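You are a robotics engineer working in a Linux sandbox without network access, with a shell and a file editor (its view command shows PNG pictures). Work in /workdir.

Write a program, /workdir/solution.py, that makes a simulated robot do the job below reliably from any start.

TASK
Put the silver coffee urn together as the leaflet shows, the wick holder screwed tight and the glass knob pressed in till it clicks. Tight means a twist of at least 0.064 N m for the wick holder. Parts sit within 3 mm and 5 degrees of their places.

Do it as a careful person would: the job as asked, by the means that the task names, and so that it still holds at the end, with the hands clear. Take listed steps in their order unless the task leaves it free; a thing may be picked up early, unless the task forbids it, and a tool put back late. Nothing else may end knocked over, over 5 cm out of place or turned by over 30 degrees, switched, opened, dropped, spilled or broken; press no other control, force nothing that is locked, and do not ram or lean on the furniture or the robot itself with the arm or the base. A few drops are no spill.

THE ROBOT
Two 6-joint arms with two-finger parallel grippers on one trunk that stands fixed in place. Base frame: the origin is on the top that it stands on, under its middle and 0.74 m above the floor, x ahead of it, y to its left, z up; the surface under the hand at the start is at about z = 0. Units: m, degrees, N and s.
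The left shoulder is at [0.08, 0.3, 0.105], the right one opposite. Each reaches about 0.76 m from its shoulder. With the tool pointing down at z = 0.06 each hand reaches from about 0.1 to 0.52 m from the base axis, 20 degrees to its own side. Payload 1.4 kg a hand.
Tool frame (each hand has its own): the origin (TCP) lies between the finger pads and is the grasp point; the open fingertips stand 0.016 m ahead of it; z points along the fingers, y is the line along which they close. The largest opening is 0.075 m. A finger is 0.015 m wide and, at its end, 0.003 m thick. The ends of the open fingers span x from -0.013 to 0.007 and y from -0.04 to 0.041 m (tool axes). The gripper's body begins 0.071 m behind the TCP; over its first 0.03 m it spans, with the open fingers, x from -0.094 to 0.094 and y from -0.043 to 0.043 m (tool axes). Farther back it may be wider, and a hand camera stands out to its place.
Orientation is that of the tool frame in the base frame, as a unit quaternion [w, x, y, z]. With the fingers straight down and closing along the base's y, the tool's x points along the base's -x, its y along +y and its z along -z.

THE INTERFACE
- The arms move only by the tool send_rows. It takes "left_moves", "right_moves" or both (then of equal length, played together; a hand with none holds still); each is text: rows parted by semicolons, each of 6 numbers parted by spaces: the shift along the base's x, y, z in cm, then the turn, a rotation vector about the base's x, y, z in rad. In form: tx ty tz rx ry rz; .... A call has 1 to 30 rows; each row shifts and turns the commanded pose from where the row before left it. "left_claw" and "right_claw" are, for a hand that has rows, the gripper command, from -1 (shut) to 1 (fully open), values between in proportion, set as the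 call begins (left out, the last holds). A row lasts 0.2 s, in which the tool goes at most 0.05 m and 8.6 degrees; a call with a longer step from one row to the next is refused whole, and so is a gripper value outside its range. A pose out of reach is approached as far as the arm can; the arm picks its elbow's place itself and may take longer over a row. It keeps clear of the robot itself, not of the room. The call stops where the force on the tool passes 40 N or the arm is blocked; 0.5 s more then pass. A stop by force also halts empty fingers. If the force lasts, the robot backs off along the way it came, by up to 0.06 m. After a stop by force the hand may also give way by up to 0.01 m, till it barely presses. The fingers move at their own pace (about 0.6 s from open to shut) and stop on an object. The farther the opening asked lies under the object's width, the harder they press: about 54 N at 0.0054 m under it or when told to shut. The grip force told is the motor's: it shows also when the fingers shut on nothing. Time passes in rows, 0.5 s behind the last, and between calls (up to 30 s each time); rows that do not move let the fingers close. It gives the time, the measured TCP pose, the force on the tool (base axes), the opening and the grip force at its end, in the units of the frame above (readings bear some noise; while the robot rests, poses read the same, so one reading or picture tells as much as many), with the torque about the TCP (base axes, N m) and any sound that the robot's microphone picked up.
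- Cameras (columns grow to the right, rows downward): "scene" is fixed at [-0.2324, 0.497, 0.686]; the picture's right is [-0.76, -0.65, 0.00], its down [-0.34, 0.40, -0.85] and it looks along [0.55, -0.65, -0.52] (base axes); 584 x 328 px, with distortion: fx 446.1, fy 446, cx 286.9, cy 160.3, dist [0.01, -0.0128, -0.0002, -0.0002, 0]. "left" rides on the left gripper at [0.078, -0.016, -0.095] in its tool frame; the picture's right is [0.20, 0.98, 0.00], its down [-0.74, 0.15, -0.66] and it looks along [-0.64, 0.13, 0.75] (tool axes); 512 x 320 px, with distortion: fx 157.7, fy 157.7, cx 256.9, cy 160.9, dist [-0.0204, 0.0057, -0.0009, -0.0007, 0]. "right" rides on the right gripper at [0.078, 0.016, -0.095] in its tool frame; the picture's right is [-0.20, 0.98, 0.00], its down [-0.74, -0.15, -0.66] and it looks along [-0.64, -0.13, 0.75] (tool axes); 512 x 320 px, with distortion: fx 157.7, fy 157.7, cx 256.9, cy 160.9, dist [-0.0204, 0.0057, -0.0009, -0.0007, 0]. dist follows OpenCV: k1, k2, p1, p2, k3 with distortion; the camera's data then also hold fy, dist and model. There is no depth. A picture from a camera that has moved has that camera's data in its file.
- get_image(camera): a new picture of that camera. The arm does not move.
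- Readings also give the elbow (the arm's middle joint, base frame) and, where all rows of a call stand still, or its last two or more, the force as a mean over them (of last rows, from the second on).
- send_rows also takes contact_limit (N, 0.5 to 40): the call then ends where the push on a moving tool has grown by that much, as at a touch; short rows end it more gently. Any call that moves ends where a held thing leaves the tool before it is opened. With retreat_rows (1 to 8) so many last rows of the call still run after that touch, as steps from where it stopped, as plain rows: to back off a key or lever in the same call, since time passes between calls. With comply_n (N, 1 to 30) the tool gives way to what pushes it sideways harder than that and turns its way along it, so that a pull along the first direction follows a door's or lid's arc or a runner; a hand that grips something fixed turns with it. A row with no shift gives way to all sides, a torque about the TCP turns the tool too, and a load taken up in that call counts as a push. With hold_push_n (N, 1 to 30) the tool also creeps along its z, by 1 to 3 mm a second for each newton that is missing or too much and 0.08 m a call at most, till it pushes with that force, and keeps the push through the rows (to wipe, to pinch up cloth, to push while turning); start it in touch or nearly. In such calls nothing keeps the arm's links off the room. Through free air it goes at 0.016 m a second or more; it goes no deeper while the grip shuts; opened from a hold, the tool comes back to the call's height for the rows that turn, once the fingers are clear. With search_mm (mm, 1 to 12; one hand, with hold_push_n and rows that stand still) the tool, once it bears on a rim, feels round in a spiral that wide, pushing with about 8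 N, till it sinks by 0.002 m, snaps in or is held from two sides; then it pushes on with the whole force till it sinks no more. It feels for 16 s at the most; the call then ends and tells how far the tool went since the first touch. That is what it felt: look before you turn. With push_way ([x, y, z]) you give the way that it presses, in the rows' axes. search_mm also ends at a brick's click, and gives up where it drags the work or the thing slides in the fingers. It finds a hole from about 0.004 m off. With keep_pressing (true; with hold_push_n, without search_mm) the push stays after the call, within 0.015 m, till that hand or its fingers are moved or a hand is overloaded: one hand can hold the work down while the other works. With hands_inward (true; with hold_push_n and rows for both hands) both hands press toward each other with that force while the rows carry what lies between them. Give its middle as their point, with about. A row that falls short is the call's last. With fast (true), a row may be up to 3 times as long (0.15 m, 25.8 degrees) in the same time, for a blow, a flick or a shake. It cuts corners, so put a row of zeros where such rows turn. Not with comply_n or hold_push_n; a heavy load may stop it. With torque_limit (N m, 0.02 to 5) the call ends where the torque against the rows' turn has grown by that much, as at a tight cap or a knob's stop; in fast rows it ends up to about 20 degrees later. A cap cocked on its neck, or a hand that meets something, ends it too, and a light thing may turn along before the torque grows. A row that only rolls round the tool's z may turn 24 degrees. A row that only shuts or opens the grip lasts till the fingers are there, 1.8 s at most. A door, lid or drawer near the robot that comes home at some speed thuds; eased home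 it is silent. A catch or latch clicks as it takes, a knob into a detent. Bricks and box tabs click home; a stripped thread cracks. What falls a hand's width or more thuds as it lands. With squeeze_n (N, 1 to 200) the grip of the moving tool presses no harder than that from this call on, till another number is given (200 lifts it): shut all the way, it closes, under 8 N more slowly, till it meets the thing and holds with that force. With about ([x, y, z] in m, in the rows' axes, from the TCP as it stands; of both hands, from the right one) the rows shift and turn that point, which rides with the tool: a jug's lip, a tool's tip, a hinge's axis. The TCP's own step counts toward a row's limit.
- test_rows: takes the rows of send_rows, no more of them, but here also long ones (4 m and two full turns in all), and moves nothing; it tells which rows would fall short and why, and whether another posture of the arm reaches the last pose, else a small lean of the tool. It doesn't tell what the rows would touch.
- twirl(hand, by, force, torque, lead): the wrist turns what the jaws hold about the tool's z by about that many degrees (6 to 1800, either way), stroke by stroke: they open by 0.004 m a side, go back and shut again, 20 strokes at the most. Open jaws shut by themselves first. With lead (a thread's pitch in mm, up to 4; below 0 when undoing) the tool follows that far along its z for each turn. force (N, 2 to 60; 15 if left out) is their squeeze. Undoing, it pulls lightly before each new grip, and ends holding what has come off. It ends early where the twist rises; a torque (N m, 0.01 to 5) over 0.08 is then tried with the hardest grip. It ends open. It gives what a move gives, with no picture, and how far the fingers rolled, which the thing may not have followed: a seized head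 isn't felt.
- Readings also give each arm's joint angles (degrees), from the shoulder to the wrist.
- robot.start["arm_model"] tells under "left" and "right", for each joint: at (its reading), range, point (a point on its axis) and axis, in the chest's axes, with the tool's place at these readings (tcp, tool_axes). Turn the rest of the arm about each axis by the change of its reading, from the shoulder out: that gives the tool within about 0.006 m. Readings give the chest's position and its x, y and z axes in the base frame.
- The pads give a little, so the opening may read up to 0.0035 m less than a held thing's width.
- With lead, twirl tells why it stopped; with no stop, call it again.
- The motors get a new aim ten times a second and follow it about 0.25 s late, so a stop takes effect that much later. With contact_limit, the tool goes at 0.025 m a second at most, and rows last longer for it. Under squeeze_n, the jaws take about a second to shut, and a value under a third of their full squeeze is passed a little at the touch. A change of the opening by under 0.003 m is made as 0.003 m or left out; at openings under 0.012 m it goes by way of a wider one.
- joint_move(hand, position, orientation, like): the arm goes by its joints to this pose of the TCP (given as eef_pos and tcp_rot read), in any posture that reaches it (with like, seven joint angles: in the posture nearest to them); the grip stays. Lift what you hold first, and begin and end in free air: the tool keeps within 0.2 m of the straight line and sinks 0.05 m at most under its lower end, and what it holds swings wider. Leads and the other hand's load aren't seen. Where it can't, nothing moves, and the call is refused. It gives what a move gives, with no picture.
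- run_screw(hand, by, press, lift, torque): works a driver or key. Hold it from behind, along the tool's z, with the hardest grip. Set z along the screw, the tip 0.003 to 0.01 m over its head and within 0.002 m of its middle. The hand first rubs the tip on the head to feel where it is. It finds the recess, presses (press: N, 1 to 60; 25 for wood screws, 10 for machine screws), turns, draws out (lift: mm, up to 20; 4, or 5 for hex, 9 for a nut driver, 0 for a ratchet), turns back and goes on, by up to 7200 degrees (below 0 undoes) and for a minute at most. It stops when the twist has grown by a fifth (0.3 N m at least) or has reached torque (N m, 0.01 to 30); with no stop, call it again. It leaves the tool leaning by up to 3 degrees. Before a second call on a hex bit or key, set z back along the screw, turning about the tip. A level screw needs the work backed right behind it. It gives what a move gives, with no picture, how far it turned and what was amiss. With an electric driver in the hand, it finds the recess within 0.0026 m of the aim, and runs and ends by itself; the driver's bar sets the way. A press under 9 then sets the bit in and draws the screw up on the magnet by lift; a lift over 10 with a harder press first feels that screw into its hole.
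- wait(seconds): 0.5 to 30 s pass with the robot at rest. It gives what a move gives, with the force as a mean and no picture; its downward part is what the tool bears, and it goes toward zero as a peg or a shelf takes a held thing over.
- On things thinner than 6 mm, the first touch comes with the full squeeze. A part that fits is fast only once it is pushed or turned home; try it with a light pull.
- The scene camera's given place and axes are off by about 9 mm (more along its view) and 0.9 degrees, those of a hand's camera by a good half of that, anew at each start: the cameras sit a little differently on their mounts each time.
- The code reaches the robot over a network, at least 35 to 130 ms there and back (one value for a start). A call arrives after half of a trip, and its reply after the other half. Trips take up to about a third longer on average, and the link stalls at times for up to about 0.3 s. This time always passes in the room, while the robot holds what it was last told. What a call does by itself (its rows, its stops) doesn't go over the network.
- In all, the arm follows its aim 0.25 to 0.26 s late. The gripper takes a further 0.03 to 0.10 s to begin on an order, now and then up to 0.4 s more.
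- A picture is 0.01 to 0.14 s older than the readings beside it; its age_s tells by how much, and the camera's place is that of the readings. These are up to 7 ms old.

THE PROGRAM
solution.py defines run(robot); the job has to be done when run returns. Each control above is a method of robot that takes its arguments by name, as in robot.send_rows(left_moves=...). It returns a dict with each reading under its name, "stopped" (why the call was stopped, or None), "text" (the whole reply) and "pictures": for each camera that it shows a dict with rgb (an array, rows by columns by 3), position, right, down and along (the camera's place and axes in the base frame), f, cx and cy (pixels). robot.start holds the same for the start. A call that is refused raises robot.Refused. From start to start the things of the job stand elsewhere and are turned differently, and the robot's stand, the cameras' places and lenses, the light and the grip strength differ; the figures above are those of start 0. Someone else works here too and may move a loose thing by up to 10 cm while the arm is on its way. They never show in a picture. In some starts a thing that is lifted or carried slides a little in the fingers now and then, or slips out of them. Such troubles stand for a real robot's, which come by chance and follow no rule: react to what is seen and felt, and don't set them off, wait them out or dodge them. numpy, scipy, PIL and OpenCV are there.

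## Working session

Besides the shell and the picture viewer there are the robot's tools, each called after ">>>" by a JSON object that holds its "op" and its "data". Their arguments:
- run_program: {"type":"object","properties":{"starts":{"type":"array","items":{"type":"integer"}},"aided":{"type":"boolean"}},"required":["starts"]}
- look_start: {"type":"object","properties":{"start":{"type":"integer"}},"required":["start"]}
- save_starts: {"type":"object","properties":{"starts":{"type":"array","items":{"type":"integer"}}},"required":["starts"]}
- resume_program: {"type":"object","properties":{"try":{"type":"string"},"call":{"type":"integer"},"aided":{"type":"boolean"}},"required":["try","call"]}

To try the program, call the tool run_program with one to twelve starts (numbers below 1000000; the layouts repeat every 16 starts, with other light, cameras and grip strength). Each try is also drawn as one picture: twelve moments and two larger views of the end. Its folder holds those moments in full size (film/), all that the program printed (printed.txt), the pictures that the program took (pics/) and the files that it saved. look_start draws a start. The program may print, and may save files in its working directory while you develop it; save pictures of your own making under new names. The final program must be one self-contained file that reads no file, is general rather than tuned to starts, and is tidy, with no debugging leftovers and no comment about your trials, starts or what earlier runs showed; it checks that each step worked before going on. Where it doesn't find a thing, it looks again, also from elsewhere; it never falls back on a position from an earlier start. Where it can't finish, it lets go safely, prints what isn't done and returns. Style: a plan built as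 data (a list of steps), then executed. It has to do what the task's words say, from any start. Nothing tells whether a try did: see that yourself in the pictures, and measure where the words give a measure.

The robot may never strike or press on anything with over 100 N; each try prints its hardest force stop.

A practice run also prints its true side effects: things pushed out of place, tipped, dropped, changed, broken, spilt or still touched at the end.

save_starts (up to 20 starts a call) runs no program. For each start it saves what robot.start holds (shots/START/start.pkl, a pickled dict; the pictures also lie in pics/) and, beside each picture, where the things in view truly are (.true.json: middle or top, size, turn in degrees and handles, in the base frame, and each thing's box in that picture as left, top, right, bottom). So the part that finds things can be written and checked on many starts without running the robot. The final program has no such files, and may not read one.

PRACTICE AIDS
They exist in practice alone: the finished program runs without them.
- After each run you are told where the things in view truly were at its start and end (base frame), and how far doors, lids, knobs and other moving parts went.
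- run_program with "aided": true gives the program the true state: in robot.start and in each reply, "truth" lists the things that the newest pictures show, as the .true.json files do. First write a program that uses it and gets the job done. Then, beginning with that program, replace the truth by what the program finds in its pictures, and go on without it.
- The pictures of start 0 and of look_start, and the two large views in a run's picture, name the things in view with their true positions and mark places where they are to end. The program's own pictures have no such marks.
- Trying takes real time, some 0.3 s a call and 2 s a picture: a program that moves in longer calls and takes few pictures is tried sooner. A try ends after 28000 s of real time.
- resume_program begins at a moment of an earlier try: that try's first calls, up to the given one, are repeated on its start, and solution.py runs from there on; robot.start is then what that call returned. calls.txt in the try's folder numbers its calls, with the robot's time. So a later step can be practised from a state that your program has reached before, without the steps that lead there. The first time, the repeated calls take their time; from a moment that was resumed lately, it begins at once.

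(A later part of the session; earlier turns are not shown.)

```bash
cd /workdir; grep -A14 "DROP spreader" runs/031_start144/log.txt | grep -v -e CHECKPOINT -e " gap " | cut -c1-200; echo; grep -A24 "DROP stand" runs/031_start159/log.txt | grep -v -e CHECKPOINT -e " gap " | cut -c1-200; echo;  grep -A22 "DROP pot" runs/031_start134/log.txt | grep -v -e CHECKPOINT -e " gap " | cut -c1-200
```

```text
[740 712s] DROP spreader at 13 of 16 [ 298.5 -344.3 189. ]
[741 714s]  !! None {'heard': 'thud'} 
[742 715s] TROUBLE place spreader dropped on purpose
[743 715s]   true@743 [ 281. -376. 8.] yaw 11.0 tilt 166
[755 722s]  free 0.51 tilt 3.5, seated 0.43
[755 722s] inspect spreader score 0.51 [52. 55. 29.] at [ 287.3 -297.8 136.6] tilt 3.5 moved [ 1.4 -0. -2.9] [ 0.8 3.4 -0.8] true@755 [ 281. -376. 8.] yaw 11.0 tilt 166
[755 722s] SEAT spreader [ 1.7 -0.2 -2.9] tilt 2.5 true@755 [ 281. -376. 8.] yaw 11.0 tilt 166 | true@755 [ 290. -295. 107.] yaw 121.0 tilt 0
[765 732s] inspect lid score 0.73 [73. 70.] at [ 369.6 -476.  5.2] tilt 0.5 moved [ 0.4 -0.9 -1.1] [ 0.1 0.1 -9.3] true@765 [ 355. -485. 25.] yaw -90.0 tilt 0
[768 732s] grasp lid right 26.6 pitch 25 [-28.6 7.8 115.8 31.9 1.1 3.4]
[772 740s] hover lid score 0.71 [71.] at [ 369.2 -476.3 5.6] tilt 0.7 moved [-0.4 -0.3 0.4] [-0.1 0.1 0. ] true@772 [ 355. -485. 25.] yaw -90.0 tilt 0
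[776 746s] held lid score 0.68 [68.] at [10.9 -0.7 38.9] tilt 155.4 moved [-0.1 -0.7 -0. ] [-0. -0.3 -0. ] 
[777 746s] placing lid 0.0 tilt 0 [ 286. -297.7 144.3] [ 1.2 -21.5 109.3 67.8 1.9 4. ]
[819 758s] held lid score 0.54 [54.] at [10.4 -0.6 39.9] tilt 155.2 moved [-0.5 0.2 1. ] [-0.5 0.2 0.2] 

[418 532s] DROP stand at 8 of 22 [253. 348.3 140.8]
[420 535s] TROUBLE place stand dropped on purpose
[421 535s]   true@419 [162. 459. 35.] yaw -160.0 tilt 179
[433 543s] inspect stand score 0.03 [5. 2. 1.] at [270.6 310. 5.1] tilt 4.2 moved [ 1.4 -2.6 0.3] [-4.2 0.4 11.2] true@419 [162. 459. 35.] yaw -160.0 tilt 179
[433 543s] search stand False [0.22, 0.22, 0.13, 0.16, 0.14] 1.0 0.23 [174.9 460.1 5.7] 1.6
[433 543s] search stand True [0.42, 0.34, 0.33, 0.29, 0.34, 0.31, 0.19, 0.16, 0.31, 0.29, 0.24, 0.06, 0.32, 0.28, 0.21] 1.0 0.48 [162. 459.7 61.8] 179.0
[445 572s] inspect stand score 0.58 [57. 55. 57.] at [161.9 459.9 62.2] tilt 179.1 moved [-0.1 0.2 0.4] [ 0.1 -0.1 0.9] true@419 [162. 459. 35.] yaw -160.0 tilt 179
[468 572s] grasp stand left 5.3 pitch 210 [ 76.3 -30. 142.1 43.3 -17.2 -34.4]
[472 585s] hover stand score 0.58 [58.] at [161.7 459.8 62.7] tilt 179.2 moved [-0.1 -0.1 0.4] [ 0.2 -0.2 -0. ] true@419 [162. 459. 35.] yaw -160.0 tilt 179
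[476 591s] held stand score 0.32 [32.] at [ -1.1 -47. 5.9] tilt 30.0 moved [ 1.3 -0.5 3.2] [-0.2 -0. 0. ] 
[477 591s] placing stand 22.28 tilt 100 [259.8 274.9 55.3] [ 34.2 18.7 127. 76.5 -29.5 28.3]
[752 591s] TROUBLE place stand the left arm has no clear way
[753 591s]   true@753 [152. 465. 45.] yaw -159.0 tilt 173
[756 623s] placing stand 22.28 tilt 100 [259.8 274.9 55.3] [ 34.2 18.7 127. 76.5 -29.5 28.3]
[1095 623s] TROUBLE place stand the left arm has no clear way
[1096 623s]   true@1096 [152. 463. 62.] yaw -159.0 tilt 173
[1097 623s] placing stand 22.28 tilt 100 [259.8 274.9 55.3] [ 34.2 18.7 127. 76.5 -29.5 28.3]
[1436 623s] TROUBLE place stand the left arm has no clear way
[1437 623s]   true@1437 [152. 463. 63.] yaw -159.0 tilt 172
[1438 623s] placing stand 22.28 tilt 100 [259.8 274.9 55.3] [ 34.2 18.7 127. 76.5 -29.5 28.3]
[1777 623s] TROUBLE place stand the left arm has no clear way

[450 567s] DROP pot at 5 of 12 [368.1 217.7 60. ]
[452 569s] TROUBLE place pot dropped on purpose
[453 569s]   true@453 [353. 136. 59.] yaw -170.0 tilt 81
[465 578s] inspect pot score 0.09 [10. 6. 11.] at [362.7 174.6 -0.6] tilt 1.2 moved [ 2.2 1.4 -2.7] [ -1.1 -0.6 -60.9] true@465 [353. 136. 59.] yaw -170.0 tilt 81
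[465 578s] search pot False [0.18, 0.12, 0.16, 0.17, 0.16] 1.0 0.18 [483.9 337.9 -6.6] 2.6
[465 578s] search pot True [0.33, 0.24, 0.22, 0.2, 0.17, 0.22, 0.22, 0.18, 0.21, 0.19, 0.16, 0.23, 0.16, 0.27, 0.12] 1.0 0.33 [368.6 313.6 11.5] 18.1
[480 618s] search pot False [0.17, 0.16, 0.15, 0.16, 0.12] 1.0 0.17 [486.3 340.8 4.4] 5.8
[480 618s] search pot True [0.18, 0.24, 0.18, 0.18, 0.18, 0.23, 0.22, 0.24, 0.19, 0.29, 0.19, 0.23, 0.21, 0.19, 0.15] 1.0 0.29 [471.5 336.3 19.4] 24.4
[528 691s] search pot False [0.12, 0.14, 0.14, 0.16, 0.15] 1.0 0.16 [481.6 13.5 -8.3] 4.1
[528 691s] search pot True [0.17, 0.14, 0.18, 0.2, 0.25, 0.27, 0.17, 0.21, 0.19, 0.21, 0.18, 0.15, 0.19, 0.21, 0.25] 1.0 0.27 [482.2 -68.2 50.1] 64.9
[545 737s] search pot False [0.12, 0.22, 0.16, 0.17, 0.15] 1.0 0.21 [ 529.3 -166.7 -2.8] 4.4
[545 737s] search pot True [0.28, 0.27, 0.23, 0.25, 0.24, 0.34, 0.31, 0.23, 0.36, 0.29, 0.3, 0.29, 0.27, 0.14, 0.23] 1.0 0.38 [ 460.4 -293.5 33.3] 26.6
[593 803s] search pot False [0.27, 0.16, 0.2, 0.2, 0.22] 1.0 0.31 [479.6 -85.8 1. ] 21.2
[593 803s] search pot True [0.38, 0.34, 0.24, 0.32, 0.35, 0.31, 0.36, 0.35, 0.41, 0.29, 0.11, 0.25, 0.2, 0.22, 0.33] 1.0 0.4 [469.9 -42. 63.2] 90.5
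[643 848s] inspect pot score 0.21 [ 7. 16. 33.] at [470.7 -41.8 61.4] tilt 89.9 moved [ 0.8 0.2 -1.8] [ 0. -10.9 0.4] true@643 [353. 136. 59.] yaw -170.0 tilt 81
[643 848s] search pot False [0.24, 0.2, 0.17, 0.18, 0.19] 1.0 0.23 [362.1 68.7 -7.3] 2.1
[643 848s] search pot True [0.29, 0.31, 0.25, 0.26, 0.29, 0.28, 0.3, 0.31, 0.24, 0.27, 0.23, 0.3, 0.19, 0.3, 0.24] 1.0 0.32 [380.3 32.7 62.1] 70.2
[658 888s] search pot False [0.28, 0.25, 0.26, 0.25, 0.21] 1.0 0.27 [505.5 -1.1 -14.6] 1.5
[658 888s] search pot True [0.34, 0.31, 0.33, 0.28, 0.33, 0.35, 0.28, 0.31, 0.29, 0.33, 0.29, 0.35, 0.26, 0.31, 0.35] 1.0 0.36 [472.7 8.5 3.7] 32.2
[706 956s] search pot False [0.21, 0.22, 0.19, 0.18, 0.28] 1.0 0.28 [371.1 118.2 3.8] 2.3
[706 956s] search pot True [0.45, 0.44, 0.29, 0.33, 0.31, 0.33, 0.26, 0.31, 0.24, 0.3, 0.43, 0.13, 0.31, 0.32, 0.31] 1.0 0.44 [224.3 147.3 36.7] 36.9
[720 999s] inspect pot score 0.10 [ 5. 4. 19.] at [216.6 153.1 30.5] tilt 27.1 moved [-7.7 5.9 -6.1] [ 0.6 -56.5 -103.8] true@720 [353. 136. 59.] yaw -170.0 tilt 81
```

```bash
cd /workdir; cat mk.sh; wc -l dev/*.py; cat dev/scene.py
```

```text
#!/bin/bash
# usage: mk.sh [-f] extra... -> solution.py ; -f = final (drops #LOG lines and the dev harness)
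cd /workdir/dev; CORE="head kin calib grip shapes fit scan glass hand scene plan job"
if [ "$1" = "-f" ]; then for m in $CORE; do grep -v -e '#DEV$' -e '#LOG$' $m.py; done > /workdir/solution.py
else for m in $CORE harness "$@"; do grep -v '#DEV$' $m.py; done > /workdir/solution.py; fi
python3 -m py_compile /workdir/solution.py
   232 dev/atlas.py
   168 dev/calib.py
    24 dev/e1.py
    30 dev/e2.py
    28 dev/e3.py
    21 dev/e4.py
    18 dev/e5.py
    45 dev/explore_base.py
   114 dev/fit.py
    74 dev/glass.py
    21 dev/grip.py
   213 dev/hand.py
    89 dev/hand0.py
    85 dev/harness.py
    13 dev/head.py
   595 dev/job.py
   231 dev/job0.py
   157 dev/kin.py
   198 dev/plan.py
    86 dev/scan.py
   205 dev/scene.py
   155 dev/shapes.py
     9 dev/x1.py
    22 dev/x10.py
    16 dev/x2.py
    17 dev/x3.py
    12 dev/x4.py
    23 dev/x5.py
    43 dev/x6.py
    21 dev/x7.py
    16 dev/x8.py
    23 dev/x9.py
  3004 total
from hand import *  #DEV

# ---------------------------------------------------------------- the table
LOOSE = np.array([0.01, 0.01, 0.01, 0.2, 0.2, 0.2])
KNOWN = np.array([0.001, 0.001, 0.0007, 0.012, 0.012, 0.012])
WORK_AREA = np.array([(0.08, -0.75), (0.5, 0.55)])
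BY_SIZE = ("pot", "stand", "lid", "basket", "spreader", "burner", "stem", "wick holder", "knob")
CONVINCING, PLAIN, UPRIGHT = 0.3, 0.42, 25
CLUTTER = 0.06
# Balls (middle and radius, mm) on the left hand that the robot keeps away from its own body.
GUARDED = np.array([(-35, -18, -61, 61), (-33, 49, -72, 41), (71, -19, -127, 30), (-48, 0, -152, 28), (11, 34, 20, 21)]) / 1000


def first(pair):
    return pair[0]


def middle_of(name, pose):
    return apply(pose, SHAPES[name].middle)


def lies(pose):
    return slant(pose) > UPRIGHT


def variants(name, pose):
    """The pose, and the same tipped a little about the part's middle."""
    middle = middle_of(name, pose)
    tips = [rot("z", bearing) @ rot("y", 14) @ rot("z", -bearing) for bearing in range(0, 360, 60) if not SHAPES[name].glass]
    return [pose] + [frame(tip, middle) @ frame(None, -middle) @ pose for tip in tips]


def fallen_axes(name):
    """The ways in which a part may lie, or lean on something."""
    shape = SHAPES[name]
    size = np.hypot(shape.radius, shape.height / 2)
    return [rot("z", bearing) @ rot("y", tilt) for tilt in {0, 16, 32, 48, *shape.resting_tilts()}
            for bearing in np.linspace(0, 360, int(800 * size * np.sin(np.radians(tilt))) + 1, endpoint=False)]


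def hand_body(hand, width):
    """Points on the hand, in the tool's frame, and the radius of the ball round each."""
    levels = np.array([16, 11, 6, 0, -7, -15, -24, -36, -50, -70]) / 1000
    points = [PALM, list(product((-0.094, -0.06, -0.025, 0.012), np.linspace(-0.045, 0.045, 5), [-0.071])),
              list(product(np.linspace(-0.081, -0.008, 6), np.linspace(-1, 1, 9) * (width / 2 + 0.025), [-0.047]))]
    for side in (-1, 1):
        corners = finger_corners(width, side)[::-1].reshape(len(FINGER_SECTIONS), 12)
        rings = np.column_stack([np.interp(levels, corners[:, 2], column) for column in corners.T]).reshape(-1, 4, 3)
        points += [rings.reshape(-1, 3), (rings[:, :2] + rings[:, 2:]).reshape(-1, 3) / 2]
    points, camera = np.vstack(points), hand.model.mount[:3, 3]
    balls = [(*camera, 0.02), (0.05, camera[1], -0.108, 0.01), (0.025, camera[1], -0.118, 0.012), (-0.044, 0, -0.125, 0.045), (-0.044, 0, -0.17, 0.045)]
    return np.vstack([points, np.array(balls)[:, :3]]), np.r_[np.zeros(len(points)), np.array(balls)[:, 3]]


def arm_body(hand, joints):
    """The middles of balls, of 0.05 m radius, that cover the arm from shoulder to wrist."""
    shoulder, elbow, pitch = links(hand.name, joints)[:3]
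    return apply(hand.model.foot, np.vstack([apply(shoulder, np.linspace(0.06, UPPER_ARM, 5)[:, None] * UP),
                                             apply(elbow, np.linspace(FOREARM * UP, FOREARM, 6)),
                                             apply(pitch, [(0, 0, -0.04), (0, 0, -0.08), (0.05, 0, -0.08)])]))


def distance_to_bar(points, start, end):
    way = end - start
    share = np.clip((points - start) @ way / (way @ way), 0, 1)
    return np.linalg.norm(points - start - share[:, None] * way, axis=1)


def elbow_room(hand, joints):
    """Roughly how far the hand is from where the robot would stop it, to keep it off its upper arm, its post and its beam."""
    shoulder, elbow, *_, tool = links(hand.name, joints - hand.model.params[OFFSET])
    balls = apply(tool, GUARDED[:, :3] * (1, SIDE[hand.name], 1))
    bars = [(shoulder[:3, 3], elbow[:3, 3], 0.037), (0 * UP, 0.6 * UP, 0.002), (np.array([0, -0.3, 0.014]), np.array([0, 0.3, 0.014]), 0.026)]
    return min(np.min(distance_to_bar(balls, start, end) - GUARDED[:, 3]) - radius for start, end, radius in bars)


def leaflet_faces(landmarks):
    """The planes that bound the leaflet: its printed face, its two ends and its top."""
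    points = landmarks[(landmarks[:, 2] > 0.11) & (np.abs(landmarks[:, :2]).max(1) < 0.8)]
    if len(points) < 100:
        return np.array([[0, 0, 0, 1.0]])
    middle, normal, near = np.median(points, 0), np.array([-1.0, 0, 0]), points
    for limit in (0.1, 0.04, 0.02, 0.01):
        near = points[np.abs((points - middle) @ normal) < limit]
        middle = near.mean(0)
        normal = np.linalg.eigh(np.cov(near.T))[1][:, 0]
    along = unit(np.cross(normal, UP))
    ways = [(-np.sign(normal @ middle) * normal, 50, 0.005), (along, 99, 0.04), (-along, 99, 0.04), (UP, 99, 0.03)]
    return np.array([np.r_[way, -np.percentile(near @ way, rank) - margin] for way, rank, margin in ways])


class Scene:
    """Where the parts and the obstacles are believed to be."""

    def __init__(self, landmarks=np.zeros((0, 3))):
        self.poses, self.table, self.leaflet = {}, 0.0, leaflet_faces(landmarks)
        self.refuted = {name: [] for name in SHAPES}
        self.open_ground = ConvexHull([arm_base(hand)[:2] + (x, 0) for hand in SIDE for x in (0, 0.1)])

    def put(self, name, pose):
        """Notes a part's pose, and that the ground from the arms to there is free of clutter."""
        self.poses[name] = pose
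        rim = middle_of(name, pose)[:2] + SHAPES[name].radius * SPOKES[::9]
        self.open_ground = ConvexHull(np.vstack([self.open_ground.points[self.open_ground.vertices], rim]))

    def without(self, name):
        rest = copy.copy(self)
        rest.poses = {other: pose for other, pose in self.poses.items() if other != name}
        return rest

    def screens(self, name):
        return [(SHAPES[other], pose) for other, pose in self.poses.items() if other != name]

    def clearance(self, name, pose):
        """How far a part in that pose would be from the others; below zero where another fills the place."""
        skin, least = apply(pose, SHAPES[name].skin), 0.06
        for shape, other in self.screens(name):
            apart = np.linalg.norm((middle_of(name, pose) - apply(other, shape.middle))[:2])
            if apart < 0.6 * (shape.radius + SHAPES[name].radius):
                return -0.06
            if apart < 0.2:
                least = min(least, shape.distance(apply(inverse(other), skin)).min())
        return least

    def within_reach(self, point):
        return np.max(self.leaflet @ np.r_[point, 1]) > 0.01 and min(np.linalg.norm(point - arm_base(hand)) for hand in SIDE) < 0.58

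    def refit(self, name, pose, views, spread):
        return fit_shape(SHAPES[name], pose, views, spread, self.screens(name))

    def fit(self, name, guesses, views):
        """The best fit from several guesses at a part's pose."""
        fits = [self.refit(name, guess, views, LOOSE) for guess in guesses]
        best = max(fits, key=lambda fit: fit.score - 0.02 * (fit is not fits[0]))
        return self.refit(name, best.pose, views, LOOSE)

    def search(self, name, views, tiles, levels, fallen=False):
        """The best fit of a part anywhere on the tiles, or None."""
        axes = fallen_axes(name) if fallen and not SHAPES[name].glass else [np.eye(3)]
        found = [item for level, turned in product(levels, axes) for item in scan(name, SHAPES[name].laid(turned, level * UP), tiles)]
        trials = []
        for _, pose in sorted(found, key=first, reverse=True):
            middle = middle_of(name, pose)
            nearest = best_views(views, middle, 5)
            refuted = any(np.linalg.norm((middle - place)[:2]) < 0.015 for place in self.refuted[name])
            if nearest and not refuted and self.within_reach(middle) and self.clearance(name, pose) > -0.005:
                fit = self.fit(name, [pose], nearest)
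                belief = min(1.0, 2 * tint_score(name, fit.pose, nearest)[0]) * (1 if len(nearest) > 1 else 0.7)
                trials.append((belief * fit.score, belief, [fit.pose] + variants(name, pose)[1:], nearest))
            if len(trials) == (15 if fallen else 5):
                break
        if not trials:
            return None
        _, belief, guesses, nearest = max(trials, key=first)
        fit = self.fit(name, guesses, nearest)
        fit.score *= belief
        note("search", name, fallen, [round(trial[0], 2) for trial in trials], round(belief, 2), round(fit.score, 2), fit.pose[:3, 3] * 1000, round(slant(fit.pose), 1))  #LOG
        if name in FOLD:
            fit.pose = fit_turn(SHAPES[name], fit.pose, best_views(views, middle_of(name, fit.pose), 10), range(0, FOLD[name], 3))
        return fit if fit.score > CONVINCING else None

    def search_round(self, name, views, point, reach, fallen=True):
        """The best fit of a part near a point: upright if that fits plainly, else lying any way."""
        tiles = tiles_over(views, np.maximum(point[:2] - reach, WORK_AREA[0] - 0.05), np.minimum(point[:2] + reach, WORK_AREA[1] + 0.05))
        levels = [self.table, self.table + BOARD]
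        fits = [self.search(name, views, tiles, levels)]
        if fallen and not (fits[0] and fits[0].score > 0.5):
            fits.append(self.search(name, views, tiles, levels, True))
        return max(filter(None, fits), key=lambda fit: fit.score - 0.03 * lies(fit.pose), default=None)

    def floor(self, points):
        """The height under each point: a board's, a little less round a part that lies lower, and more where there may be clutter."""
        edges = self.open_ground.equations
        outside = np.max(points[:, :2] @ edges[:, :2].T + edges[:, 2], 1)
        heights = self.table + BOARD + CLUTTER * np.clip((outside - 0.05) / 0.04, 0, 1)
        for name, pose in self.poses.items():
            if name != "plinth":
                near = np.sum((points[:, :2] - middle_of(name, pose)[:2])**2, 1) < (SHAPES[name].radius + 0.03)**2
                heights[near] = np.minimum(heights[near], max(pose[2, 3] + np.min(SHAPES[name].skin @ pose[2, :3]), self.table - 0.002))
        return heights

    def gaps(self, hand, path, width, carried=None, ignore=()):
        """The least distance, along a path, from the arm and what it carries to each obstacle."""
        body, radius = hand_body(hand, width)
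        if carried:
            name, hold = carried
            body, radius = np.vstack([body, apply(hold, SHAPES[name].skin)]), np.r_[radius, SHAPES[name].skin_radius]
        clouds = [apply(hand.pose_at(joints), body) for joints in path]
        base = arm_base(hand.name)
        own = min(np.min(distance_to_bar(cloud, base, links(hand.name, joints)[1][:3, 3]) - radius) for cloud, joints in zip(clouds, path))
        points, radius = np.vstack(clouds), np.tile(radius, len(path))
        low = points[:, 2] - radius < self.table + CLUTTER + 0.07
        gaps = [own - 0.04, min(elbow_room(hand, joints) for joints in path), np.min(distance_to_bar(points, base, base * (1, 1, 0)) - radius) - 0.055,
                np.min(np.hypot(points[:, 0], points[:, 1]) - radius) - 0.055,
                np.min(points[low, 2] - radius[low] - self.floor(points[low]), initial=0.06)]
        points = np.vstack([points] + [arm_body(hand, joints) for joints in path])
        radius = np.r_[radius, np.full(len(points) - len(radius), 0.05)]
        gaps.append(np.min(np.max(points @ self.leaflet[:, :3].T + self.leaflet[:, 3], 1) - radius))
        for name, pose in self.poses.items():
            near = np.sum((points - middle_of(name, pose))**2, 1) < (radius + SHAPES[name].radius + SHAPES[name].height / 2 + 0.06)**2
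            if name in ignore or not near.any():
                gaps.append(0.06)
            else:
                gaps.append(np.min(SHAPES[name].distance(apply(inverse(pose), points[near])) - radius[near]))
        return np.minimum(gaps, 0.06)
```

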